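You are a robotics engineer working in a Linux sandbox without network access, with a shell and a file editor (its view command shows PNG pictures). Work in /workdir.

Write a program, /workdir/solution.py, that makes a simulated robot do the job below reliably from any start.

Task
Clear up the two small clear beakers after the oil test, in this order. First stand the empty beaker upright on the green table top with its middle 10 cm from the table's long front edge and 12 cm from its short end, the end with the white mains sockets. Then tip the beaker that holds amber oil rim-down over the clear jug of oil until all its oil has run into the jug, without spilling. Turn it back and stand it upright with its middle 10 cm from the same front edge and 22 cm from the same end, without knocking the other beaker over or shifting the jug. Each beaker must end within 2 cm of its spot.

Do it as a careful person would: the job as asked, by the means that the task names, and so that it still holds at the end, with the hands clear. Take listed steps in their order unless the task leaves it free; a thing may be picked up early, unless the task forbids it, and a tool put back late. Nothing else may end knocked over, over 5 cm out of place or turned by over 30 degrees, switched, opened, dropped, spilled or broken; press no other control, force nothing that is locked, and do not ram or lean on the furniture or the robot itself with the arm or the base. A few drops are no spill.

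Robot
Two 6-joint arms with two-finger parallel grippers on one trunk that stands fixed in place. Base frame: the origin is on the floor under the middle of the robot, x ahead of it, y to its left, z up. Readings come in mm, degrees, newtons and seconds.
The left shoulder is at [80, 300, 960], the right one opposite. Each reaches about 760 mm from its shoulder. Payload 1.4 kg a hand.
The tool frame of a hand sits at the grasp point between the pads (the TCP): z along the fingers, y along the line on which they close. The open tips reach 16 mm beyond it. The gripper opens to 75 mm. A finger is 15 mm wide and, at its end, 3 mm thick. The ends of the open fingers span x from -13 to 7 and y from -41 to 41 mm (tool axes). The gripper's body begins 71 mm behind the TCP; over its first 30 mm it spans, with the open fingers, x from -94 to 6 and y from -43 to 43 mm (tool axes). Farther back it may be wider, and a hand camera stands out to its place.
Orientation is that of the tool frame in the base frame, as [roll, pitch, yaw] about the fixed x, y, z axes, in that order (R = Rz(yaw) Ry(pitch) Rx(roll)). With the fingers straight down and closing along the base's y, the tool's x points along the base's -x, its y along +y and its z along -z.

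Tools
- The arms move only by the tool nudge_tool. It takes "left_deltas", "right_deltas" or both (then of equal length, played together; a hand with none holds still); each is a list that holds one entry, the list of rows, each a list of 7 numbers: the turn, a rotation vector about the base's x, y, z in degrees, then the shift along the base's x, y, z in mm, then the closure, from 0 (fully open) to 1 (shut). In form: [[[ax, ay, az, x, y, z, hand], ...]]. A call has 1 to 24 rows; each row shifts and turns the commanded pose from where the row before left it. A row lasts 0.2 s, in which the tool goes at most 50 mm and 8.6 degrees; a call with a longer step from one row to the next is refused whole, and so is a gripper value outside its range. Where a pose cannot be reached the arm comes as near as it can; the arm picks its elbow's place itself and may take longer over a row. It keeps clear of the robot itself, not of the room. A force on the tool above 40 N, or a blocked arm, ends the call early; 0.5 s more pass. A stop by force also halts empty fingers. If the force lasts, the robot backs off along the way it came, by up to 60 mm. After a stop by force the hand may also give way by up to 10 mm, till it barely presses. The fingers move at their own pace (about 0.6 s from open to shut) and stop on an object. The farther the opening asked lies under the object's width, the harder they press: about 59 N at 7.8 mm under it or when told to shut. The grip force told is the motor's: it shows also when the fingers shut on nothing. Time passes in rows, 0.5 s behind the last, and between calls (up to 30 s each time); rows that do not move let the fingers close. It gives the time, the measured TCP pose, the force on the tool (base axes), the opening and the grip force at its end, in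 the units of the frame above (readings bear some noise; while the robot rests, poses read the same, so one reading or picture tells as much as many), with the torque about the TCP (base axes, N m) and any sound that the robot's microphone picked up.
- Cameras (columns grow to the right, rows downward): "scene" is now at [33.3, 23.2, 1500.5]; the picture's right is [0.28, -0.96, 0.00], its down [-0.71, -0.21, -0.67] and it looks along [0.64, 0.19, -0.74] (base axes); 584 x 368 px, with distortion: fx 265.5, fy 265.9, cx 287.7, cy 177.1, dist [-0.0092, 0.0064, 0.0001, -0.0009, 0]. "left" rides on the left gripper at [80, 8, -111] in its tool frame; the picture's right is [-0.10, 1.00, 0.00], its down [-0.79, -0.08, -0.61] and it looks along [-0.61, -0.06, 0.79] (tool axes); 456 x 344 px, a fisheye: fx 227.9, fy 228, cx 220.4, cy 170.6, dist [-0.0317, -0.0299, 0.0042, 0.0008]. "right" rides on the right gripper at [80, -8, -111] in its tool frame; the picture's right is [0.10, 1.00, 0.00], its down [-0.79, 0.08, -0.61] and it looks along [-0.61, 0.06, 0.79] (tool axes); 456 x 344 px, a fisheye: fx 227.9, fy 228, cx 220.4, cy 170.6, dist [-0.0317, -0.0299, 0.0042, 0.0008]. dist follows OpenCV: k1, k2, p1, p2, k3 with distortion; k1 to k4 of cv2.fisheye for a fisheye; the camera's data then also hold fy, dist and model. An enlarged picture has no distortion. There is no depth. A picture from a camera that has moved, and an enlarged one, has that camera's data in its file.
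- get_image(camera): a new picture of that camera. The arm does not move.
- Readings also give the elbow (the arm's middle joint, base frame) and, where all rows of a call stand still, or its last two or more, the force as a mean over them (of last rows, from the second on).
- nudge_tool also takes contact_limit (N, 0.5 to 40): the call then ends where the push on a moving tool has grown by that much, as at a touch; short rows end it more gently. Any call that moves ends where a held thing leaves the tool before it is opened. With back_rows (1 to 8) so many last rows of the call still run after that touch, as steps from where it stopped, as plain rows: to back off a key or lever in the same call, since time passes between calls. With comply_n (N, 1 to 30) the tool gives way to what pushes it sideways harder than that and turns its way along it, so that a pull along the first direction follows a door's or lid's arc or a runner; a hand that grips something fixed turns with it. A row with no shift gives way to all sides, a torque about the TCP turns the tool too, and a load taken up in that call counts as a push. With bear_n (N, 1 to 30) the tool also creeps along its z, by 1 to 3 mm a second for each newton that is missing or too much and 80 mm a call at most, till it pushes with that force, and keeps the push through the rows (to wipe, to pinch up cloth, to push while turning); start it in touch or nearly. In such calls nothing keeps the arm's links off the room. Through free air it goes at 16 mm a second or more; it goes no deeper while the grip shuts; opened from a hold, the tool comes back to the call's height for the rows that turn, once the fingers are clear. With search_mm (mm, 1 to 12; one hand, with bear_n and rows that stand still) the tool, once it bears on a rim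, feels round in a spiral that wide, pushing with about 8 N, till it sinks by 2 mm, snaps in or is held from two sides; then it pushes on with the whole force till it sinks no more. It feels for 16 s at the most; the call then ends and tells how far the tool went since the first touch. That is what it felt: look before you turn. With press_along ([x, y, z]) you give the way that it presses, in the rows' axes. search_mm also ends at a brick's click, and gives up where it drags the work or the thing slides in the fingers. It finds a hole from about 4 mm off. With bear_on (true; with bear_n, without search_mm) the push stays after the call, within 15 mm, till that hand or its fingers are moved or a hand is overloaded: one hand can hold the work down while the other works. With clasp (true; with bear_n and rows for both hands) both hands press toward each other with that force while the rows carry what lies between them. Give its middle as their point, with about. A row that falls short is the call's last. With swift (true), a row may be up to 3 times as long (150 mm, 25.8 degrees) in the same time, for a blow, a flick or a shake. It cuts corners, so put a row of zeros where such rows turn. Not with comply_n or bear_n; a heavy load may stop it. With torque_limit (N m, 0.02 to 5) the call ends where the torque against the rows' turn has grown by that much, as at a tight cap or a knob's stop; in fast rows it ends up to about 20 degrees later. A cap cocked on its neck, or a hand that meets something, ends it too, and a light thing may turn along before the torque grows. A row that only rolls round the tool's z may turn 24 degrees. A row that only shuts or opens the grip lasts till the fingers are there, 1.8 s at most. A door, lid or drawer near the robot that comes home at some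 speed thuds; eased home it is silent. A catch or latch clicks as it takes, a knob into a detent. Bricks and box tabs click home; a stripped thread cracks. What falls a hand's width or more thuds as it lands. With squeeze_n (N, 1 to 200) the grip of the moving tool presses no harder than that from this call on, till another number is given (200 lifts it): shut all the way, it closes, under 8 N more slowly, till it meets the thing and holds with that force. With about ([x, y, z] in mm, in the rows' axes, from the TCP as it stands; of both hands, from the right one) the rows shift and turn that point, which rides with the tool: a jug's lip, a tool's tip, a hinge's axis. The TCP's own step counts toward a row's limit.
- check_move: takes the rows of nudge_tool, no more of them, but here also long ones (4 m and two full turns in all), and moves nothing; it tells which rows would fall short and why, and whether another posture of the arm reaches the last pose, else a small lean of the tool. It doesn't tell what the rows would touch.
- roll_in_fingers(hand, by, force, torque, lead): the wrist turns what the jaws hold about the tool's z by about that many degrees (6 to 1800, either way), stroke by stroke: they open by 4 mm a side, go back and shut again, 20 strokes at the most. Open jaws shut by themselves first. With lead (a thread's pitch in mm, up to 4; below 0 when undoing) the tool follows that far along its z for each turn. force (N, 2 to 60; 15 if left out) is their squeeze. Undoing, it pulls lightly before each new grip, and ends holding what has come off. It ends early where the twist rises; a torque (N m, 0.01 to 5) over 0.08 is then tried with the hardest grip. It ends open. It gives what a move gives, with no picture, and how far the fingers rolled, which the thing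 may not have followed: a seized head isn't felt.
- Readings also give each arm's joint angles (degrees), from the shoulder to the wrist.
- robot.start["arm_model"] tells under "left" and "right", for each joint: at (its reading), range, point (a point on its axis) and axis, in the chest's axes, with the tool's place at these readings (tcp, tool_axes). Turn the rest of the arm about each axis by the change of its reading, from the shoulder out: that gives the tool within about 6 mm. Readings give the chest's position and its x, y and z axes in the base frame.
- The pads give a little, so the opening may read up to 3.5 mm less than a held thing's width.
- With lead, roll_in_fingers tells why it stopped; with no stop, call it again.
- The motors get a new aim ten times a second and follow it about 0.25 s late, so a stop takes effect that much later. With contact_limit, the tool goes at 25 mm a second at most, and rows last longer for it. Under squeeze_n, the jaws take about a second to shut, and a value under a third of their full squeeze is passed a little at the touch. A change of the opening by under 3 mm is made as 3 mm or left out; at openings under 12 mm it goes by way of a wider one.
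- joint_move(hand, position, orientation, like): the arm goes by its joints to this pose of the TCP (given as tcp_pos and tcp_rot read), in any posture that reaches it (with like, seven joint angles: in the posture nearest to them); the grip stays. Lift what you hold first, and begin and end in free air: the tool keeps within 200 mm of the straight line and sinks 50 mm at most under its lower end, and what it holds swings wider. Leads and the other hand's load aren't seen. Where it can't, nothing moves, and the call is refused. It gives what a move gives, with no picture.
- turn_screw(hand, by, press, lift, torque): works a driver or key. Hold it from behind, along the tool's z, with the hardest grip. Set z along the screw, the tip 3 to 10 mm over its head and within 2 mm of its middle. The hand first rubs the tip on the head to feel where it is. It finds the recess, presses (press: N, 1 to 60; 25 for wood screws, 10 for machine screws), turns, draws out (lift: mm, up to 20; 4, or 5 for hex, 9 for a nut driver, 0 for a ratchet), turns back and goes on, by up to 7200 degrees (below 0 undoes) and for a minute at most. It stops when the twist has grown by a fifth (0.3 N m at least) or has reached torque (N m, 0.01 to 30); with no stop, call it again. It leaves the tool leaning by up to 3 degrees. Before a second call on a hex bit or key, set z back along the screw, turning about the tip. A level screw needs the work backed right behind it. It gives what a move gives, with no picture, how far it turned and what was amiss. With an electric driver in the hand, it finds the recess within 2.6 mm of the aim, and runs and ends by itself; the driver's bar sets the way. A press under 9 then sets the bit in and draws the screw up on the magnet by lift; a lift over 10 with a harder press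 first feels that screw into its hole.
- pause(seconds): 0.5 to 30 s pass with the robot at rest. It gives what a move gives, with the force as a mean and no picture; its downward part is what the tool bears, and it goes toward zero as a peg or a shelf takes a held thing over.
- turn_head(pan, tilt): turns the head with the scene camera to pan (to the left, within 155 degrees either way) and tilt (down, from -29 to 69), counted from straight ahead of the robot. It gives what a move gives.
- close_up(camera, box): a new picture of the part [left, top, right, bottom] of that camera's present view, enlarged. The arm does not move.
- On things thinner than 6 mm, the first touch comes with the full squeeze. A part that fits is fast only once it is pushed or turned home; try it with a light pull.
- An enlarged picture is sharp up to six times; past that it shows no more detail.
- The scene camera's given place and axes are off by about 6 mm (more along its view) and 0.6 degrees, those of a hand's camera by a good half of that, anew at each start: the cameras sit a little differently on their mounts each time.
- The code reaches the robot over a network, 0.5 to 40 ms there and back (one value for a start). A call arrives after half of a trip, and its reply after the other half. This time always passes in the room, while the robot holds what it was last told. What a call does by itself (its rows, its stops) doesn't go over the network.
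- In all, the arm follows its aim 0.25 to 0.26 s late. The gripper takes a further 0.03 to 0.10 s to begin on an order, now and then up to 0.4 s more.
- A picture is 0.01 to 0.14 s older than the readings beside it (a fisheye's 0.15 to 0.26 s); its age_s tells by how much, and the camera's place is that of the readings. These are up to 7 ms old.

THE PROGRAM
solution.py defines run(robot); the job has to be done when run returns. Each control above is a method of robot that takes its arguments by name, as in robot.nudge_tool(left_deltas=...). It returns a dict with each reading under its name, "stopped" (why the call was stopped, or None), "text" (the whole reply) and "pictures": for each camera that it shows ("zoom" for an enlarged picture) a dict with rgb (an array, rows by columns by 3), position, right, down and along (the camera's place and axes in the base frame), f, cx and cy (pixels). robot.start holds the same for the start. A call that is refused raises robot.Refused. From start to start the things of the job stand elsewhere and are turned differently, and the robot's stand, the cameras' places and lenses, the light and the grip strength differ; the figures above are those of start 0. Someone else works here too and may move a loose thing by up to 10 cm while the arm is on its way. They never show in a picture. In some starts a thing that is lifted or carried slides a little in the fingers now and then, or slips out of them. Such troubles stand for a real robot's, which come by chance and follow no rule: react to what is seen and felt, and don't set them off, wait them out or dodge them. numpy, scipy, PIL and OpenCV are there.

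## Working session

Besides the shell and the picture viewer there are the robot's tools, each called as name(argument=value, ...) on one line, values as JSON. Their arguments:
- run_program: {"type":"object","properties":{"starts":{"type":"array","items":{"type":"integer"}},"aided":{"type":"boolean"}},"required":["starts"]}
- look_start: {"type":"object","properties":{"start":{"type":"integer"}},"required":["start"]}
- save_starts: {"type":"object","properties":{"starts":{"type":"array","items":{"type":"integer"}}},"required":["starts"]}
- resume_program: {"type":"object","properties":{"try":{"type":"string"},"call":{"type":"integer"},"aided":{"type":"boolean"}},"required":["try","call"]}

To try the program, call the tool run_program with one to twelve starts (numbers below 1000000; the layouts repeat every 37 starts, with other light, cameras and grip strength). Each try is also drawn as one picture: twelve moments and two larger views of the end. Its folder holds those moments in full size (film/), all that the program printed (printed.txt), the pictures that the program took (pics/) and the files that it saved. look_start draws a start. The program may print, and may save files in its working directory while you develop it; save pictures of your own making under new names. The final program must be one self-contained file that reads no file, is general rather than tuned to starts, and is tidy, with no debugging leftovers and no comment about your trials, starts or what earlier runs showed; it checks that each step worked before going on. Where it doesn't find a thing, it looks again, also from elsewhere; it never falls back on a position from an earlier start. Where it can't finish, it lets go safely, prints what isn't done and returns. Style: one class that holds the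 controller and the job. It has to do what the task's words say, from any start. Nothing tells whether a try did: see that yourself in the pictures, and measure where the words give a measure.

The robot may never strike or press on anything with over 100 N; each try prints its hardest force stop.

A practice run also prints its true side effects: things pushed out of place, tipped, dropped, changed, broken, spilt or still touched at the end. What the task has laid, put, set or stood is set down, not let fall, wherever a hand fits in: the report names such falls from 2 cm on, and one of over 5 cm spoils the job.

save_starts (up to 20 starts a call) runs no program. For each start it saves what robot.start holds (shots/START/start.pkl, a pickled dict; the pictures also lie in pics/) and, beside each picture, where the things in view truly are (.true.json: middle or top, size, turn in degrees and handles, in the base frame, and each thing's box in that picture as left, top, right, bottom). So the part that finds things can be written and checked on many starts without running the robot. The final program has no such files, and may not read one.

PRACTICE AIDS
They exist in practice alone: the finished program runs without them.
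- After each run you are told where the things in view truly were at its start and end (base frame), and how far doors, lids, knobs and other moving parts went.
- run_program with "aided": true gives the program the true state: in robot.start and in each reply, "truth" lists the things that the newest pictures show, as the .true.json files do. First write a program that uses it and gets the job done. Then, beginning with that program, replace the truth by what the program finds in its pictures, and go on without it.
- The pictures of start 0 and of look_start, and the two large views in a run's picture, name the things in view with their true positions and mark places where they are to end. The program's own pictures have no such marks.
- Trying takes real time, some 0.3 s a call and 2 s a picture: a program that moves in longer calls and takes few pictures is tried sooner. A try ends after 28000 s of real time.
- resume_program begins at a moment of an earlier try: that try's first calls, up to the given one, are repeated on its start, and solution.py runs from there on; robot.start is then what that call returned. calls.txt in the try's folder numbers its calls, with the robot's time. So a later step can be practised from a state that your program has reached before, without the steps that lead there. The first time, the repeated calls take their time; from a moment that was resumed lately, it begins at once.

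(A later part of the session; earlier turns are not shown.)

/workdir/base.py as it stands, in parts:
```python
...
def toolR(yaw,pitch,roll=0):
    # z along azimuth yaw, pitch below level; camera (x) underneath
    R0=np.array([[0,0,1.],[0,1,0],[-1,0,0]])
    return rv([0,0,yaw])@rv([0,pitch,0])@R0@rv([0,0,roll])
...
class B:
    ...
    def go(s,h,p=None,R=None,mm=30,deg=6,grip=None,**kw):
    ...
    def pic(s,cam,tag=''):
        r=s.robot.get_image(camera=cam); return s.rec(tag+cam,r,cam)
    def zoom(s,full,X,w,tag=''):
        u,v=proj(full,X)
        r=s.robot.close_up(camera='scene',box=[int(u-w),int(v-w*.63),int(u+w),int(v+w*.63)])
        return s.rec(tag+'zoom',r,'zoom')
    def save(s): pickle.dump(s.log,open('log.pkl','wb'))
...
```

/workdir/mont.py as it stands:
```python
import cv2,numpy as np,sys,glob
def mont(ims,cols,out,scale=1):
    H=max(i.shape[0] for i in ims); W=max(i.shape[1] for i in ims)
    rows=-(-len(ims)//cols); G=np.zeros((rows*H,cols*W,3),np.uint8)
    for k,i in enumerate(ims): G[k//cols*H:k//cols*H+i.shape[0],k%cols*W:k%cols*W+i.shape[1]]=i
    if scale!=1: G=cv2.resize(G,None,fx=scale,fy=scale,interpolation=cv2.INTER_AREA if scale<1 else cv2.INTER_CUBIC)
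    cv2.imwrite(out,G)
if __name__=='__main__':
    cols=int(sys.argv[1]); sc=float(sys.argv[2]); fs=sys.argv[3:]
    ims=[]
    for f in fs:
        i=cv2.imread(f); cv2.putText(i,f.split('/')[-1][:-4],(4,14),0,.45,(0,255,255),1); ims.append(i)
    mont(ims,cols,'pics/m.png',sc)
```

View /workdir/pics/m1.png

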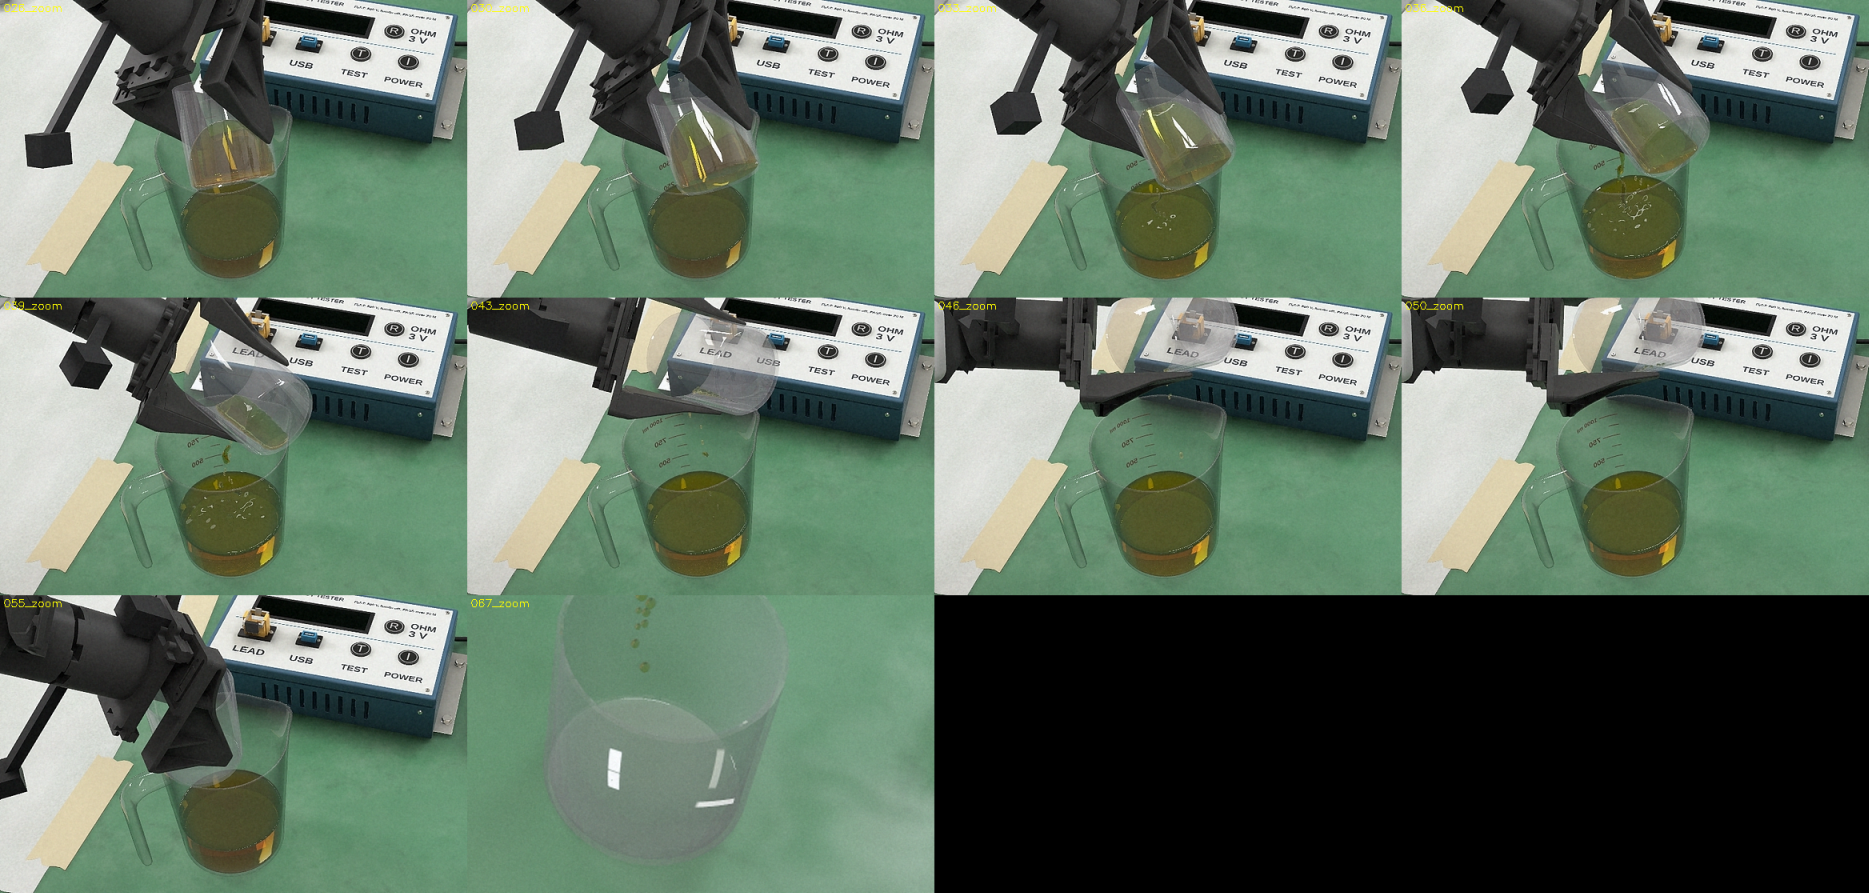

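View /workdir/pics/m.png

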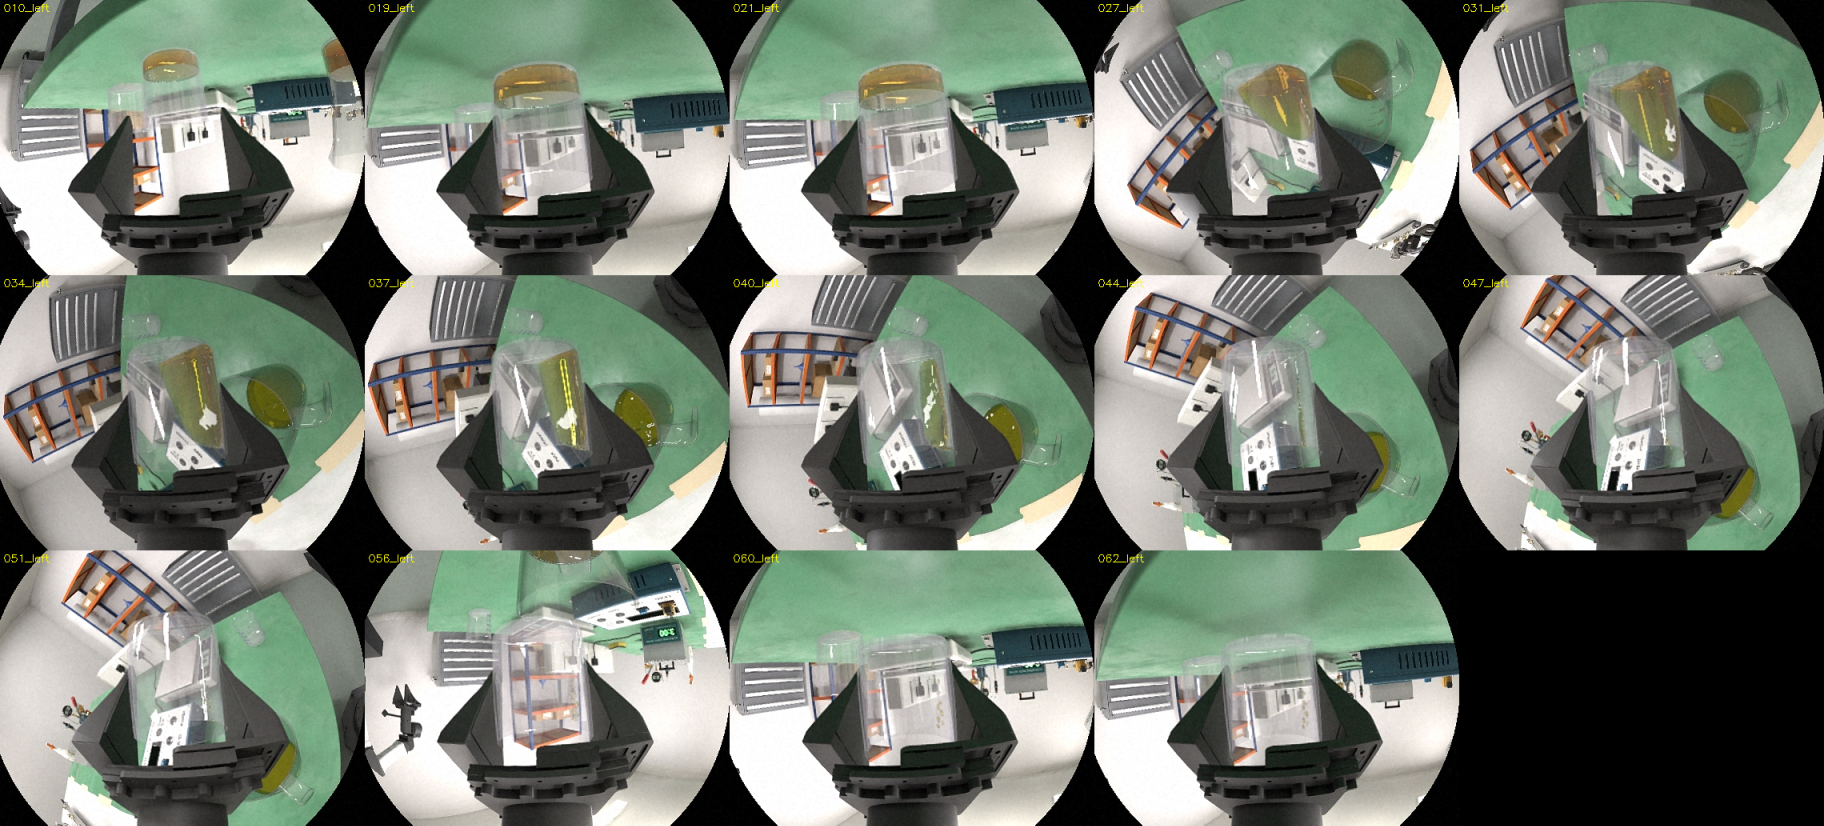

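```bash
cd /workdir; cat base.py > solution.py; cat >> solution.py <<'E'
def run(robot):
    b=B(robot)
    for h,sd in(('left',1),('right',-1)):
        p,R=b.cmd[h]
        b.go(h,[p[0],p[1],985],mm=40)
        b.go(h,[200,sd*560,1040],toolR(sd*60,50),mm=45,deg=8)
    b.r=robot.turn_head(pan=0,tilt=52)
    full=b.pic('scene','full')
    T={t['name']:t for t in b.log[-1]['truth']}
    t=T['green table top']; a=np.radians(t['yaw']); u=-np.array([np.cos(a),np.sin(a),0]); v=np.array([u[1],-u[0],0])
    c=np.array(t['top'])-370*u-120*v
    for k,du in enumerate((170,430,690)):
        b.zoom(full,c+du*u+115*v+[0,0,40],73,f'tile{k}')
    for n,w in(('graduated beaker',46),('spray beaker',46),('oil jug',62)):
        b.zoom(full,T[n]['centre'],w,n)
    b.save()
E
```

```text
(no output)
```

run_program(starts=[0,1,3,5,6,7,8,12,13,15,18,32], aided=true)

```text
start 0: the program ran to its end; ended at 8 s after 12 calls; force stops 0; side effects: none; picture: runs/008_start0/film.png
truly, at the start (base frame, mm): graduated beaker middle [519.0, 4.0, 840.0], turned -49.0 degrees; green table top top [500.0, 50.0, 800.0], turned -90.0 degrees; spray beaker middle [447.0, 114.0, 840.0], turned 157.0 degrees; oil jug middle [510.0, 357.0, 872.0], turned -61.0 degrees; tare key middle [688.0, -146.0, 842.0], slid to -0.0 (shut 0.0, open 2.0); parts scale middle [772.0, -100.0, 829.0], turned -90.0 degrees; socket latch button middle [750.0, 285.0, 883.0], slid to -0.0 (shut 0.0, open 4.0)
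truly, at the end (base frame, mm): graduated beaker middle [519.0, 4.0, 840.0], turned -49.0 degrees; green table top top [500.0, 50.0, 800.0], turned -90.0 degrees; spray beaker middle [447.0, 114.0, 840.0], turned 157.0 degrees; oil jug middle [510.0, 357.0, 872.0], turned -61.0 degrees
truly, parts that move: tare key slides from 0 (shut) to 2 (open) mm: -0 at the start, -0 to -0 on the way, -0 at the end; socket latch button slides from 0 (shut) to 4 (open) mm: -0 at the start, -0 to -0 on the way, -0 at the end
left cmd [306.5 300.1 985. ] err [ 0.4  0.4 -4.7] [0.  0.8 0. ] q [ 0.2  4.5  0.  99.9 76.1 90.4 -0.2] F [-1.8, -1.2, -3.1] op 75.0 0.0 t 1.1
left cmd [ 200.  560. 1040.] err [ 0.1 -1.5  5.1] [ 0.4  0.  -0.1] q [-61.9 -21.    0.  113.3  47.5  88.9  -1.7] F [0.0, -1.2, 2.1] op 75.0 0.0 t 3.4
right cmd [ 396.6 -301.1  985. ] err [-1.7 -1.1 -5.9] [ 0.   0.7 -0.2] q [-0.5 24.9  0.  74.5 81.4 89.7 -0.3] F [-5.7, -0.5, -3.9] op 75.0 0.1 t 4.5
right cmd [ 200. -560. 1040.] err [0.8 0.7 0.1] [-0.1  0.3 -0.3] q [-61.7 -20.7   0.  114.1  46.7  89.3  -1.3] F [1.3, -1.0, 1.4] op 75.0 0.1 t 6.8

start 1: the program ran to its end; ended at 8 s after 12 calls; force stops 0; side effects: none; picture: runs/008_start1/film.png
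truly, at the start (base frame, mm): graduated beaker middle [494.0, -32.0, 840.0], turned 56.0 degrees; green table top top [500.0, -50.0, 800.0], turned -90.0 degrees; spray beaker middle [460.0, 99.0, 840.0], turned -73.0 degrees; oil jug middle [504.0, 253.0, 872.0], turned -160.0 degrees; tare key middle [688.0, -246.0, 842.0], slid to -0.0 (shut 0.0, open 2.0); parts scale middle [772.0, -200.0, 829.0], turned -90.0 degrees
truly, at the end (base frame, mm): graduated beaker middle [494.0, -32.0, 840.0], turned 56.0 degrees; green table top top [500.0, -50.0, 800.0], turned -90.0 degrees; spray beaker middle [460.0, 99.0, 840.0], turned -73.0 degrees; oil jug middle [504.0, 253.0, 872.0], turned -160.0 degrees
truly, parts that move: tare key slides from 0 (shut) to 2 (open) mm: -0 at the start, -0 to -0 on the way, -0 at the end
left cmd [307.  297.7 985. ] err [-2.5  0.3 -4.5] [ 0.   0.8 -0. ] q [  0.2   4.    0.  100.5  76.1  89.6  -0.3] F [-3.5, -1.8, -3.3] op 75.0 0.0 t 1.1
left cmd [ 200.  560. 1040.] err [-0.6 -1.8  3. ] [ 0.5  0.2 -0.5] q [-62.  -21.3   0.  114.   47.1  88.8  -2.2] F [0.2, 0.5, 2.7] op 75.0 0.1 t 3.5
right cmd [ 396.9 -302.   985. ] err [-0.9  0.  -5.7] [-0.   0.9  0.1] q [-0.2 25.2  0.  74.1 81.7 90.2 -0.3] F [-5.1, -1.0, -3.2] op 75.0 0.1 t 4.6
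right cmd [ 200. -560. 1040.] err [-0.6  0.1 -0.1] [ 0.   0.1 -0.3] q [-62.3 -20.7   0.  114.1  46.8  88.7  -1.6] F [1.1, -0.8, 1.1] op 75.0 0.1 t 6.9

start 3: the program ran to its end; ended at 8 s after 12 calls; force stops 0; side effects: none; picture: runs/008_start3/film.png
truly, at the start (base frame, mm): graduated beaker middle [453.0, -139.0, 840.0], turned 175.0 degrees; green table top top [601.0, 106.0, 800.0], turned -135.0 degrees; spray beaker middle [532.0, 61.0, 840.0], turned -142.0 degrees; oil jug middle [680.0, 142.0, 872.0], turned 33.0 degrees; tare key middle [595.0, -165.0, 842.0], slid to -0.0 (shut 0.0, open 2.0); parts scale middle [687.0, -192.0, 829.0], turned -135.0 degrees; lead tester plug middle [751.0, -465.0, 910.0], turned 135.0 degrees; lead tester cord middle [822.0, -318.0, 812.0]
truly, at the end (base frame, mm): graduated beaker middle [453.0, -139.0, 840.0], turned 175.0 degrees; green table top top [601.0, 106.0, 800.0], turned -135.0 degrees; spray beaker middle [532.0, 61.0, 840.0], turned -142.0 degrees; oil jug middle [680.0, 142.0, 872.0], turned 33.0 degrees
truly, parts that move: tare key slides from 0 (shut) to 2 (open) mm: -0 at the start, -0 to -0 on the way, -0 at the end
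left cmd [398.7 299.9 985. ] err [ 1.1 -0.2 -5.6] [0.  0.7 0. ] q [ 0.5 25.4  0.  73.5 81.3 90.7 -0.2] F [-0.5, 0.8, -2.6] op 75.1 0.0 t 1.1
left cmd [ 200.  560. 1040.] err [-1.5  0.3 -0.4] [-0.3  0.1  0.2] q [-62.5 -20.6   0.  114.   46.9  88.6  -1.8] F [2.0, 1.4, 2.3] op 75.1 0.0 t 3.5
right cmd [ 398.1 -301.1  985. ] err [-1.8 -0.6 -4. ] [ 0.   0.8 -0.1] q [-0.5 25.   0.  73.8 81.8 89.6 -0.4] F [-1.0, -0.6, -2.6] op 75.1 0.0 t 4.6
right cmd [ 200. -560. 1040.] err [ 0.1 -1.  -1.2] [ 0.3  0.5 -0.1] q [-62.2 -20.1   0.  113.8  46.8  88.8  -1.7] F [3.0, -2.3, 3.6] op 75.1 0.1 t 7.0

start 5: the program ran to its end; ended at 8 s after 12 calls; force stops 0; side effects: none; picture: runs/008_start5/film.png
truly, at the start (base frame, mm): graduated beaker middle [486.0, 48.0, 840.0], turned 94.0 degrees; green table top top [500.0, 50.0, 800.0], turned -90.0 degrees; spray beaker middle [458.0, 227.0, 840.0], turned 11.0 degrees; oil jug middle [500.0, 361.0, 872.0], turned 178.0 degrees; tare key middle [688.0, -146.0, 842.0], slid to -0.0 (shut 0.0, open 2.0); parts scale middle [772.0, -100.0, 829.0], turned -90.0 degrees; socket latch button middle [750.0, 285.0, 883.0], slid to -0.0 (shut 0.0, open 4.0)
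truly, at the end (base frame, mm): graduated beaker middle [486.0, 48.0, 840.0], turned 94.0 degrees; green table top top [500.0, 50.0, 800.0], turned -90.0 degrees; spray beaker middle [458.0, 227.0, 840.0], turned 11.0 degrees; oil jug middle [500.0, 361.0, 872.0], turned 178.0 degrees
truly, parts that move: tare key slides from 0 (shut) to 2 (open) mm: -0 at the start, -0 to -0 on the way, -0 at the end; socket latch button slides from 0 (shut) to 4 (open) mm: -0 at the start, -0 to -0 on the way, -0 at the end
left cmd [302.8 302.6 985. ] err [-0.2  1.2 -5.9] [-0.   0.7  0.2] q [ -0.6   4.3   0.  100.6  76.4  90.4  -0.4] F [-0.3, -0.6, -2.9] op 75.0 0.1 t 1.1
left cmd [ 200.  560. 1040.] err [-0.6  0.1  1.4] [ 0.8  0.5 -0.1] q [-61.9 -21.1   0.  114.2  46.5  89.4  -2. ] F [1.0, -2.6, 0.5] op 75.0 0.1 t 3.5
right cmd [ 398.2 -298.7  985. ] err [-0.8 -0.6 -3.9] [-0.   0.6  0. ] q [ 0.1 25.   0.  73.8 81.6 89.8 -0.3] F [-2.4, 0.0, -2.0] op 75.0 0.1 t 4.6
right cmd [ 200. -560. 1040.] err [ 1.1  2.1 -0.5] [ 0.3  0.3 -0.1] q [-61.7 -20.7   0.  114.   47.1  89.   -1.3] F [2.5, -4.3, 3.9] op 75.0 0.1 t 6.9

start 6: the program ran to its end; ended at 8 s after 12 calls; force stops 0; side effects: none; picture: runs/008_start6/film.png
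truly, at the start (base frame, mm): graduated beaker middle [552.0, 87.0, 840.0], turned 58.0 degrees; green table top top [500.0, 0.0, 800.0], turned -90.0 degrees; spray beaker middle [484.0, 208.0, 840.0], turned 158.0 degrees; oil jug middle [510.0, 356.0, 872.0], turned -90.0 degrees; tare key middle [688.0, -196.0, 842.0], slid to -0.0 (shut 0.0, open 2.0); parts scale middle [772.0, -150.0, 829.0], turned -90.0 degrees; socket latch button middle [750.0, 235.0, 883.0], slid to -0.0 (shut 0.0, open 4.0)
truly, at the end (base frame, mm): graduated beaker middle [552.0, 87.0, 840.0], turned 58.0 degrees; green table top top [500.0, 0.0, 800.0], turned -90.0 degrees; spray beaker middle [484.0, 208.0, 840.0], turned 158.0 degrees; oil jug middle [510.0, 356.0, 872.0], turned -90.0 degrees
truly, parts that move: tare key slides from 0 (shut) to 2 (open) mm: -0 at the start, -0 to -0 on the way, -0 at the end; socket latch button slides from 0 (shut) to 4 (open) mm: -0 at the start, -0 to -0 on the way, -0 at the end
left cmd [306.8 300.  985. ] err [-0.6 -0.3 -5.1] [ 0.   0.8 -0.1] q [  0.3   4.3   0.  100.3  75.9  90.3  -0.3] F [-1.0, -0.4, -2.4] op 75.1 0.0 t 1.1
left cmd [ 200.  560. 1040.] err [-2.8 -0.2  2.4] [0.5 0.4 0. ] q [-62.4 -21.1   0.  113.9  47.   88.8  -2.3] F [0.9, -0.8, 1.7] op 75.1 0.0 t 3.5
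right cmd [ 398.6 -299.5  985. ] err [ 0.   0.9 -2.6] [-0.   0.5  0.1] q [ 0.4 25.2  0.  73.1 81.9 90.3 -0.1] F [-1.5, -0.3, -2.6] op 75.1 0.1 t 4.6
right cmd [ 200. -560. 1040.] err [ 0.8 -1.9 -0.7] [ 0.3  0.3 -0. ] q [-62.2 -20.    0.  113.6  46.8  88.8  -1.7] F [1.0, 0.5, -1.1] op 75.1 0.2 t 7.0

start 7: the program ran to its end; ended at 8 s after 12 calls; force stops 0; side effects: none; picture: runs/008_start7/film.png
truly, at the start (base frame, mm): graduated beaker middle [507.0, -143.0, 840.0], turned 47.0 degrees; green table top top [500.0, 50.0, 800.0], turned -90.0 degrees; spray beaker middle [458.0, 15.0, 840.0], turned -118.0 degrees; oil jug middle [504.0, 210.0, 872.0], turned -138.0 degrees; tare key middle [688.0, -146.0, 842.0], slid to -0.0 (shut 0.0, open 2.0); parts scale middle [772.0, -100.0, 829.0], turned -90.0 degrees; socket latch button middle [750.0, 285.0, 883.0], slid to -0.0 (shut 0.0, open 4.0)
truly, at the end (base frame, mm): graduated beaker middle [507.0, -143.0, 840.0], turned 47.0 degrees; green table top top [500.0, 50.0, 800.0], turned -90.0 degrees; spray beaker middle [458.0, 15.0, 840.0], turned -118.0 degrees; oil jug middle [504.0, 210.0, 872.0], turned -138.0 degrees
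truly, parts that move: tare key slides from 0 (shut) to 2 (open) mm: -0 at the start, -0 to -0 on the way, -0 at the end; socket latch button slides from 0 (shut) to 4 (open) mm: -0 at the start, -0 to -0 on the way, -0 at the end
left cmd [303.3 302.8 985. ] err [-1.7 -1.1 -4.6] [-0.   0.8 -0. ] q [ -0.1   4.1   0.  100.5  76.7  90.4   0.1] F [-3.3, 0.6, -3.3] op 75.0 0.2 t 1.1
left cmd [ 200.  560. 1040.] err [-1.4 -0.7  4.9] [ 0.7  0.1 -0. ] q [-62.2 -21.4   0.  113.6  47.1  88.9  -2. ] F [1.0, -0.1, 3.0] op 75.0 0.0 t 3.5
right cmd [ 397.  -299.6  985. ] err [-1.2  0.4 -6.1] [-0.  1. -0.] q [ 0.4 25.2  0.  74.1 81.7 90.4 -0.3] F [-4.4, 0.3, -3.7] op 75.0 0.1 t 4.6
right cmd [ 200. -560. 1040.] err [-1.   0.6 -1.7] [ 0.   0.4 -0.3] q [-62.1 -20.8   0.  114.5  46.6  89.   -1.6] F [2.8, -2.1, 4.0] op 75.0 0.0 t 7.1

start 8: the program ran to its end; ended at 8 s after 12 calls; force stops 0; side effects: none; picture: runs/008_start8/film.png
truly, at the start (base frame, mm): graduated beaker middle [438.0, -134.0, 840.0], turned 16.0 degrees; green table top top [601.0, 106.0, 800.0], turned -135.0 degrees; spray beaker middle [490.0, 50.0, 840.0], turned -53.0 degrees; oil jug middle [625.0, 108.0, 872.0], turned -28.0 degrees; tare key middle [595.0, -165.0, 842.0], slid to -0.0 (shut 0.0, open 2.0); parts scale middle [687.0, -192.0, 829.0], turned -135.0 degrees; lead tester plug middle [751.0, -465.0, 910.0], turned 135.0 degrees; lead tester cord middle [822.0, -318.0, 812.0]
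truly, at the end (base frame, mm): graduated beaker middle [438.0, -134.0, 840.0], turned 16.0 degrees; green table top top [601.0, 106.0, 800.0], turned -135.0 degrees; spray beaker middle [490.0, 50.0, 840.0], turned -53.0 degrees; oil jug middle [625.0, 108.0, 872.0], turned -28.0 degrees
truly, parts that move: tare key slides from 0 (shut) to 2 (open) mm: -0 at the start, -0 to -0 on the way, -0 at the end
left cmd [397.3 300.9 985. ] err [-0.7 -0.1 -7.2] [ 0.   0.9 -0. ] q [-0.2 25.3  0.  74.2 81.4 89.9 -0.3] F [-2.2, 0.5, -3.1] op 74.9 0.1 t 1.1
left cmd [ 200.  560. 1040.] err [0.  0.6 0.2] [-0.1  0.2  0.1] q [-62.2 -20.4   0.  113.7  46.9  88.7  -1.7] F [0.2, 0.3, 1.0] op 74.9 0.1 t 3.5
right cmd [ 396.3 -300.5  985. ] err [-0.8  0.2 -5.3] [-0.   0.9 -0.1] q [-0.3 25.1  0.  74.  81.8 89.6 -0.3] F [-0.5, -1.3, -1.4] op 74.9 0.1 t 4.6
right cmd [ 200. -560. 1040.] err [0.  0.6 0.4] [ 0.3  0.5 -0.2] q [-61.9 -20.5   0.  113.6  47.3  89.2  -1.5] F [1.7, -4.1, 4.0] op 74.9 0.1 t 7.0

start 12: the program ran to its end; ended at 8 s after 12 calls; force stops 0; side effects: none; picture: runs/008_start12/film.png
truly, at the start (base frame, mm): graduated beaker middle [525.0, 29.0, 840.0], turned -27.0 degrees; green table top top [500.0, 50.0, 800.0], turned -90.0 degrees; spray beaker middle [486.0, 193.0, 840.0], turned 81.0 degrees; oil jug middle [530.0, 311.0, 872.0], turned 2.0 degrees; tare key middle [688.0, -146.0, 842.0], slid to -0.0 (shut 0.0, open 2.0); parts scale middle [772.0, -100.0, 829.0], turned -90.0 degrees; socket latch button middle [750.0, 285.0, 883.0], slid to -0.0 (shut 0.0, open 4.0)
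truly, at the end (base frame, mm): graduated beaker middle [525.0, 29.0, 840.0], turned -27.0 degrees; green table top top [500.0, 50.0, 800.0], turned -90.0 degrees; spray beaker middle [486.0, 193.0, 840.0], turned 81.0 degrees; oil jug middle [530.0, 311.0, 872.0], turned 2.0 degrees
truly, parts that move: tare key slides from 0 (shut) to 2 (open) mm: -0 at the start, -0 to -0 on the way, -0 at the end; socket latch button slides from 0 (shut) to 4 (open) mm: -0 at the start, -0 to -0 on the way, -0 at the end
left cmd [305.7 298.1 985. ] err [-2.8 -0.8 -3.4] [ 0.   0.7 -0.1] q [  0.4   3.8   0.  100.5  76.3  89.6  -0.2] F [-0.7, 0.0, -2.8] op 75.0 0.1 t 1.1
left cmd [ 200.  560. 1040.] err [-1.9 -2.1 -1.8] [ 0.3  0.5 -0.2] q [-62.1 -21.4   0.  114.9  46.5  89.   -2.1] F [-0.4, -1.9, -2.6] op 75.0 0.0 t 3.5
right cmd [ 397.3 -299.8  985. ] err [-0.9 -0.9 -6.2] [-0.   0.9 -0.1] q [ 0.1 25.1  0.  74.2 81.4 90.4 -0.4] F [-4.5, 0.3, -3.1] op 75.0 0.1 t 4.6
right cmd [ 200. -560. 1040.] err [-1.3  0.8 -1.3] [ 0.2  0.5 -0.3] q [-62.2 -20.7   0.  114.2  46.9  89.   -1.7] F [2.9, -3.0, 3.4] op 75.0 0.0 t 6.9

start 13: the program ran to its end; ended at 8 s after 12 calls; force stops 0; side effects: none; picture: runs/008_start13/film.png
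truly, at the start (base frame, mm): graduated beaker middle [539.0, -281.0, 840.0], turned -180.0 degrees; green table top top [500.0, 0.0, 800.0], turned -90.0 degrees; spray beaker middle [477.0, -128.0, 840.0], turned 93.0 degrees; oil jug middle [519.0, 59.0, 872.0], turned -123.0 degrees; socket latch button middle [750.0, 235.0, 883.0], slid to -0.0 (shut 0.0, open 4.0); power key middle [758.0, 56.0, 863.0], slid to -0.0 (shut 0.0, open 2.0)
truly, at the end (base frame, mm): graduated beaker middle [539.0, -281.0, 840.0], turned -180.0 degrees; green table top top [500.0, 0.0, 800.0], turned -90.0 degrees; spray beaker middle [477.0, -128.0, 840.0], turned 93.0 degrees; oil jug middle [519.0, 59.0, 872.0], turned -123.0 degrees
truly, parts that move: socket latch button slides from 0 (shut) to 4 (open) mm: -0 at the start, -0 to -0 on the way, -0 at the end; power key slides from 0 (shut) to 2 (open) mm: -0 at the start, -0 to -0 on the way, -0 at the end
left cmd [396.8 300.3 985. ] err [-2.1  0.4 -5.3] [0.  0.8 0.1] q [-0.3 24.9  0.  74.4 81.7 89.6 -0.3] F [-1.7, -0.2, -2.1] op 75.0 0.1 t 1.1
left cmd [ 200.  560. 1040.] err [-0.9  2.6  0.3] [-0.   0.1  0.4] q [-62.6 -20.3   0.  113.7  46.6  88.6  -1.8] F [2.6, 3.1, 2.6] op 75.0 0.1 t 3.5
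right cmd [ 271.7 -586.4  985. ] err [ 1.   0.8 -5. ] [ 0.5  0.4 -0.1] q [-47.8  26.    0.   72.7  82.   90.6 -47.6] F [1.9, -2.4, -1.0] op 75.0 0.1 t 4.6
right cmd [ 200. -560. 1040.] err [ 1.  -0.3  1.3] [0.3 0.  0.7] q [-62.5 -20.2   0.  113.3  47.2  87.8  -2.4] F [1.2, -4.7, 4.2] op 75.0 0.1 t 7.0

start 15: the program ran to its end; ended at 8 s after 12 calls; force stops 0; side effects: none; picture: runs/008_start15/film.png
truly, at the start (base frame, mm): graduated beaker middle [639.0, -171.0, 840.0], turned 178.0 degrees; green table top top [600.0, 50.0, 800.0], turned -90.0 degrees; spray beaker middle [554.0, -54.0, 840.0], turned -116.0 degrees; oil jug middle [606.0, 190.0, 872.0], turned -66.0 degrees; tare key middle [788.0, -146.0, 842.0], slid to -0.0 (shut 0.0, open 2.0)
truly, at the end (base frame, mm): graduated beaker middle [639.0, -171.0, 840.0], turned 178.0 degrees; green table top top [600.0, 50.0, 800.0], turned -90.0 degrees; spray beaker middle [554.0, -54.0, 840.0], turned -116.0 degrees; oil jug middle [606.0, 190.0, 872.0], turned -66.0 degrees
truly, parts that move: tare key slides from 0 (shut) to 2 (open) mm: -0 at the start, -0 to -0 on the way, -0 at the end
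left cmd [397.6 302.  985. ] err [-1.3  0.6 -5. ] [0.  0.9 0.1] q [-0.2 25.1  0.  74.  81.6 90.4 -0.3] F [-3.4, 1.2, -4.0] op 75.1 0.0 t 1.1
left cmd [ 200.  560. 1040.] err [-2.   0.5  0.1] [-0.2  0.5  0.2] q [-62.4 -20.5   0.  113.7  47.2  88.9  -1.9] F [1.5, -0.1, 0.2] op 75.1 0.0 t 3.6
right cmd [ 396.7 -297.5  985. ] err [ 0.4  1.  -3.1] [-0.   0.8  0.1] q [ 0.4 25.4  0.  73.1 82.3 89.6 -0.3] F [-1.7, 0.5, -2.6] op 75.1 0.0 t 4.7
right cmd [ 200. -560. 1040.] err [-2.1 -0.5  0.7] [ 0.  -0.1 -0.2] q [-62.7 -20.8   0.  114.   46.9  88.4  -1.8] F [1.9, -0.2, -0.2] op 75.1 0.2 t 7.1

start 18: the program ran to its end; ended at 8 s after 12 calls; force stops 0; side effects: none; picture: runs/008_start18/film.png
truly, at the start (base frame, mm): graduated beaker middle [492.0, 93.0, 840.0], turned -107.0 degrees; green table top top [450.0, 100.0, 800.0], turned -90.0 degrees; spray beaker middle [445.0, 267.0, 840.0], turned -53.0 degrees; oil jug middle [460.0, 439.0, 872.0], turned -90.0 degrees; tare key middle [638.0, -96.0, 842.0], slid to -0.0 (shut 0.0, open 2.0); socket latch button middle [700.0, 335.0, 883.0], slid to -0.0 (shut 0.0, open 4.0); test key middle [708.0, 211.0, 863.0], slid to -0.0 (shut 0.0, open 2.0); parts scale middle [722.0, -50.0, 829.0], turned -90.0 degrees; power key middle [708.0, 156.0, 863.0], slid to -0.0 (shut 0.0, open 2.0)
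truly, at the end (base frame, mm): graduated beaker middle [492.0, 93.0, 840.0], turned -107.0 degrees; green table top top [450.0, 100.0, 800.0], turned -90.0 degrees; spray beaker middle [445.0, 267.0, 840.0], turned -53.0 degrees; oil jug middle [460.0, 439.0, 872.0], turned -90.0 degrees
truly, parts that move: tare key slides from 0 (shut) to 2 (open) mm: -0 at the start, -0 to -0 on the way, -0 at the end; socket latch button slides from 0 (shut) to 4 (open) mm: -0 at the start, -0 to -0 on the way, -0 at the end; test key slides from 0 (shut) to 2 (open) mm: -0 at the start, -0 to -0 on the way, -0 at the end; power key slides from 0 (shut) to 2 (open) mm: -0 at the start, -0 to -0 on the way, -0 at the end
left cmd [307.1 300.2 985. ] err [-0.9  0.  -3.9] [-0.   0.8  0.1] q [ -0.3   4.2   0.  100.   76.1  89.6  -0.2] F [-0.9, 0.1, -2.9] op 75.0 0.0 t 1.1
left cmd [ 200.  560. 1040.] err [-1.3 -0.7  3.1] [ 0.1  0.4 -0.3] q [-62.3 -20.9   0.  113.4  47.5  88.7  -2.2] F [-0.4, -0.5, 1.1] op 75.0 0.0 t 3.5
right cmd [ 397.8 -297.   985. ] err [-0.8  0.3 -5.7] [-0.   0.8  0.1] q [ 0.4 25.2  0.  74.  81.5 89.5 -0.3] F [-0.9, 0.5, -2.8] op 75.0 0.0 t 4.6
right cmd [ 200. -560. 1040.] err [-0.8 -0.6 -0.3] [ 0.3  0.4 -0.2] q [-62.2 -20.3   0.  113.7  47.1  88.9  -1.7] F [1.0, 1.0, -0.7] op 75.0 0.0 t 7.0

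start 32: the program ran to its end; ended at 8 s after 12 calls; force stops 0; side effects: none; picture: runs/008_start32/film.png
truly, at the start (base frame, mm): graduated beaker middle [532.0, -35.0, 840.0], turned -70.0 degrees; green table top top [530.0, -35.0, 800.0], turned -135.0 degrees; spray beaker middle [611.0, 88.0, 840.0], turned -135.0 degrees; oil jug middle [755.0, 198.0, 872.0], turned 37.0 degrees; tare key middle [525.0, -307.0, 842.0], slid to -0.0 (shut 0.0, open 2.0); parts scale middle [616.0, -334.0, 829.0], turned -135.0 degrees; power key middle [752.0, -178.0, 863.0], slid to -0.0 (shut 0.0, open 2.0); lead tester cord middle [751.0, -460.0, 812.0]; lead tester plug middle [680.0, -607.0, 910.0], turned 135.0 degrees; ohm key middle [805.0, -194.0, 863.0], slid to -0.0 (shut 0.0, open 2.0); test key middle [791.0, -139.0, 863.0], slid to -0.0 (shut 0.0, open 2.0)
truly, at the end (base frame, mm): graduated beaker middle [532.0, -35.0, 840.0], turned -70.0 degrees; green table top top [530.0, -35.0, 800.0], turned -135.0 degrees; spray beaker middle [611.0, 88.0, 840.0], turned -135.0 degrees; oil jug middle [755.0, 198.0, 872.0], turned 37.0 degrees; tare key middle [525.0, -307.0, 842.0], slid to -0.0 (shut 0.0, open 2.0)
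truly, parts that move: tare key slides from 0 (shut) to 2 (open) mm: -0 at the start, -0 to -0 on the way, -0 at the end; power key slides from 0 (shut) to 2 (open) mm: -0 at the start, -0 to -0 on the way, -0 at the end; ohm key slides from 0 (shut) to 2 (open) mm: -0 at the start, -0 to -0 on the way, -0 at the end; test key slides from 0 (shut) to 2 (open) mm: -0 at the start, -0 to -0 on the way, -0 at the end
left cmd [397.7 300.2 985. ] err [ 0.6  0.2 -5.6] [ 0.   0.8 -0. ] q [ 0.  25.6  0.  73.4 81.7 90.2 -0.2] F [-3.9, -0.6, -3.5] op 75.0 0.0 t 1.1
left cmd [ 200.  560. 1040.] err [0.2 2.4 0.2] [-0.4  0.4  0. ] q [-62.3 -19.8   0.  113.3  47.1  88.7  -1.9] F [-0.5, 1.5, 1.4] op 75.0 0.0 t 3.4
right cmd [ 398. -301.  985.] err [-1.  -0.8 -7.5] [ 0.   0.9 -0.1] q [-0.4 25.1  0.  74.5 81.  89.6 -0.4] F [-1.8, -0.9, -3.4] op 75.0 0.1 t 4.5
right cmd [ 200. -560. 1040.] err [ 1.8 -1.  -1.2] [ 0.4  0.4 -0.2] q [-61.8 -19.9   0.  113.6  46.9  89.1  -1.3] F [1.3, 1.2, -1.6] op 75.0 0.0 t 6.9
```

```bash
cd /workdir; ls runs/008_start0 runs/008_start0/pics | tr '\n' ' '; python3 mont.py 4 .8 $(for s in 0 8 18 32; do echo runs/008_start$s/pics/006_scene.png runs/008_start$s/pics/00[789]_zoom.png; done)
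```

```text
runs/008_start0: calls.txt film film.png log.pkl pics printed.txt solution.py  runs/008_start0/pics: 000_left.json 000_left.png 000_right.json 000_right.png 000_scene.json 000_scene.png 007_scene.json 007_scene.png 008_zoom.json 008_zoom.png 009_zoom.json 009_zoom.png 010_zoom.json 010_zoom.png 011_zoom.json 011_zoom.png 012_zoom.json 012_zoom.png 013_zoom.json 013_zoom.png [ WARN:0@0.006] global loadsave.cpp:275 findDecoder imread_('runs/008_start0/pics/006_scene.png'): can't open/read file: check file path/integrity
[ WARN:0@0.019] global loadsave.cpp:275 findDecoder imread_('runs/008_start8/pics/006_scene.png'): can't open/read file: check file path/integrity
[ WARN:0@0.030] global loadsave.cpp:275 findDecoder imread_('runs/008_start18/pics/006_scene.png'): can't open/read file: check file path/integrity
[ WARN:0@0.041] global loadsave.cpp:275 findDecoder imread_('runs/008_start32/pics/006_scene.png'): can't open/read file: check file path/integrity
Traceback (most recent call last):
  File "/workdir/mont.py", line 13, in <module>
    mont(ims,cols,'pics/m.png',sc)
    ~~~~^^^^^^^^^^^^^^^^^^^^^^^^^^
  File "/workdir/mont.py", line 3, in mont
    H=max(i.shape[0] for i in ims); W=max(i.shape[1] for i in ims)
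  File "/workdir/mont.py", line 3, in <genexpr>
    H=max(i.shape[0] for i in ims); W=max(i.shape[1] for i in ims)
          ^^^^^^^
AttributeError: 'NoneType' object has no attribute 'shape'
```

View /workdir/pics/m.png

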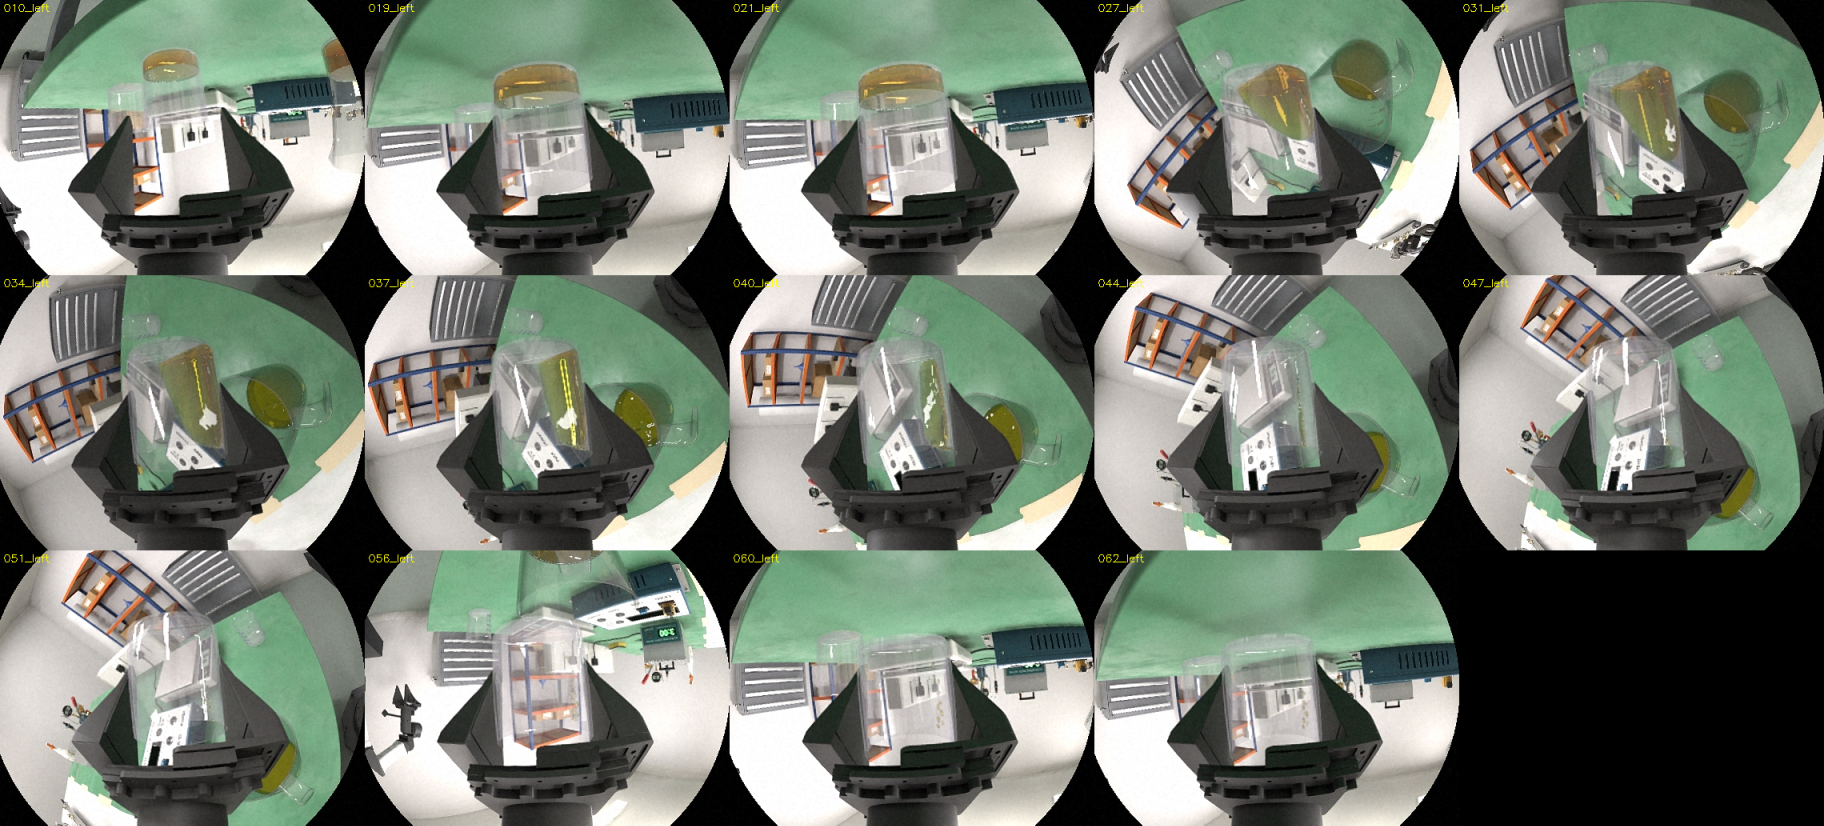

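```bash
cd /workdir; python3 mont.py 4 .8 $(for s in 0 8 18 32; do echo runs/008_start$s/pics/007_scene.png runs/008_start$s/pics/00[89]_zoom.png runs/008_start$s/pics/010_zoom.png; done)
```

```text
(no output)
```

View /workdir/pics/m.png

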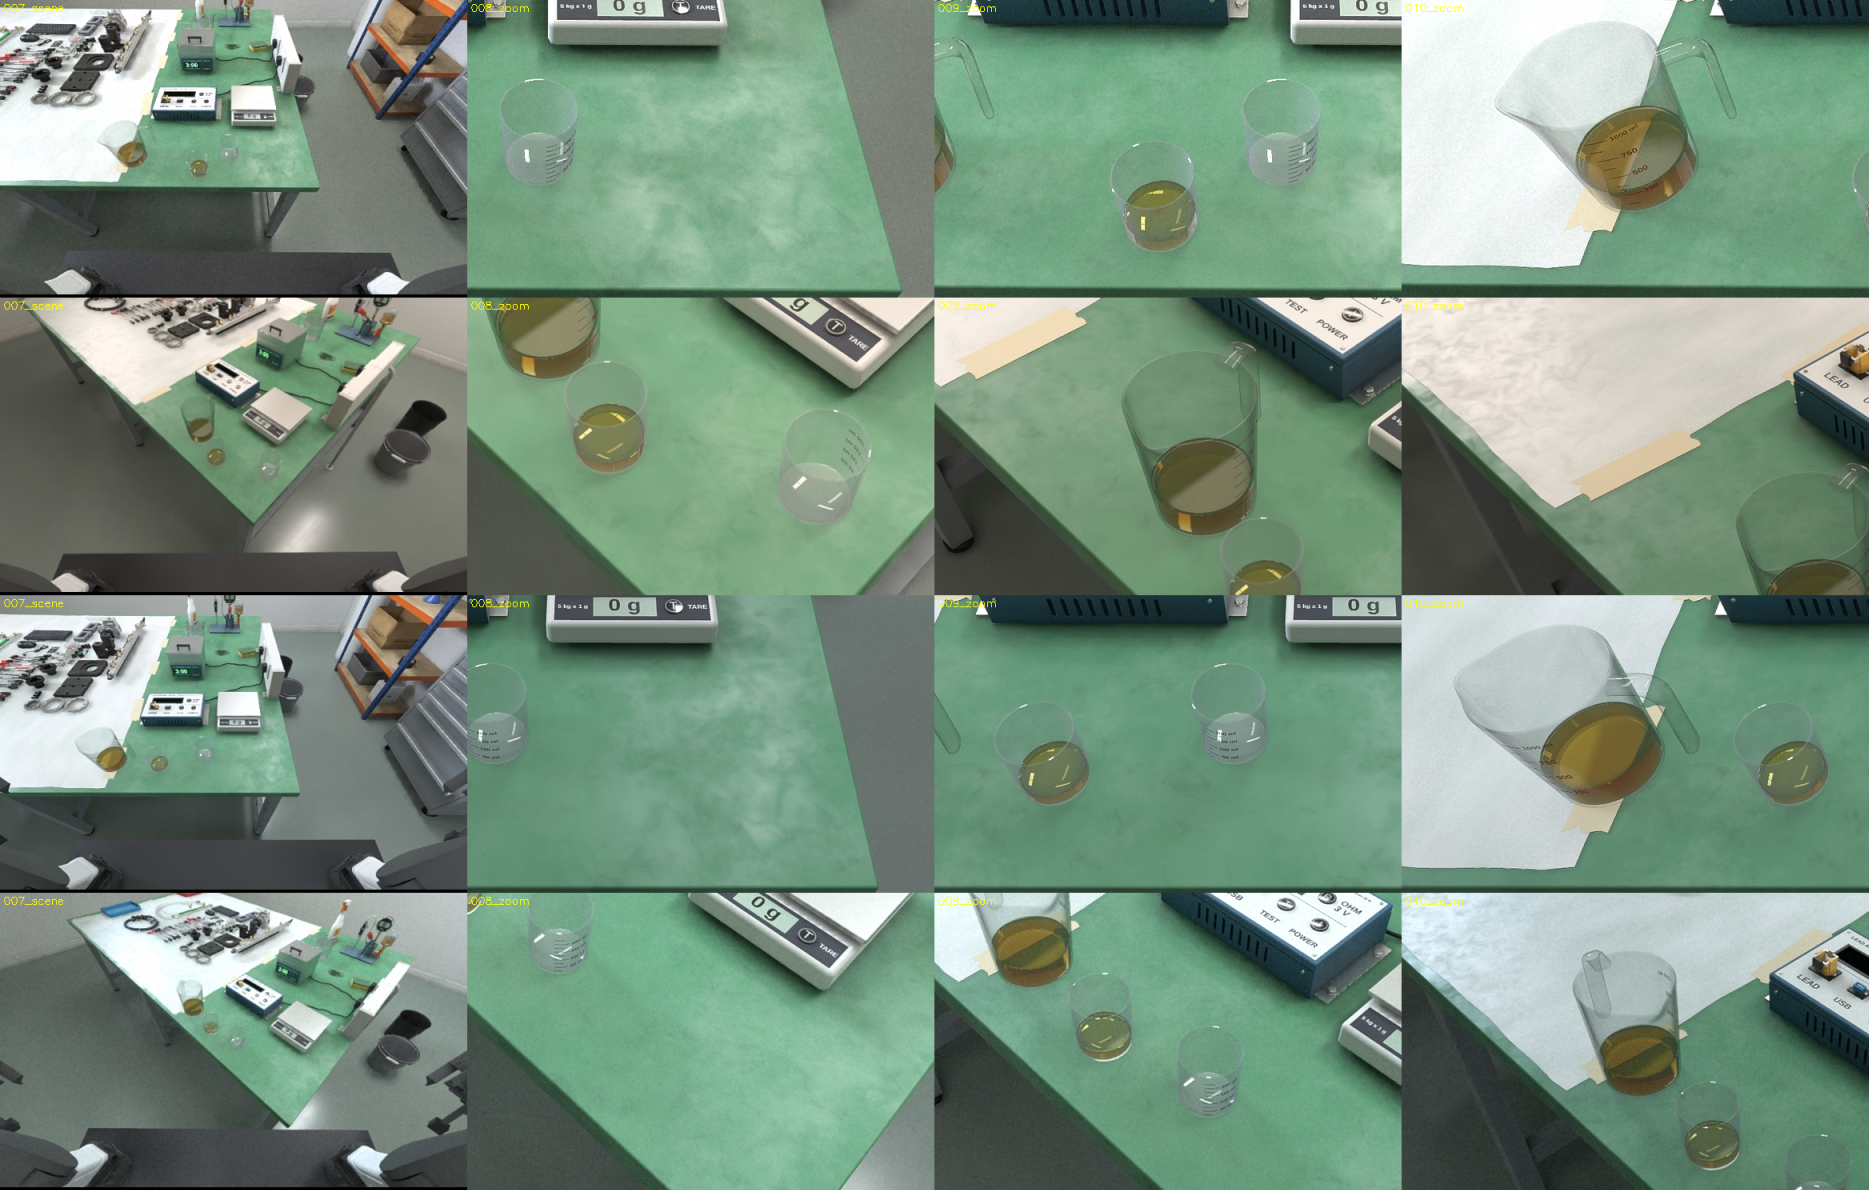

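```bash
cd /workdir; cat > v1.py <<'E'
from base import *; from mont import mont
ims=[]
for s,k in((8,1),(18,2),(18,3),(15,1)):
    L=pickle.load(open(f'runs/008_start{s}/log.pkl','rb'))
    I=np.log(cv2.GaussianBlur(L[k]['pic']['rgb'].astype(np.float32),(0,0),1)+8)
    a=(I[...,0]+I[...,2])/2-I[...,1]; b=I[...,0]-I[...,2]; l=I.mean(2)
    for c,g in((a,900),(b,300),(l,300)):
        ims.append(cv2.cvtColor(np.clip(110+(c-np.median(c))*g,0,255).astype(np.uint8),cv2.COLOR_GRAY2BGR))
mont(ims,3,'pics/m.png',.9)
E
python3 v1.py
```

```text
(no output)
```

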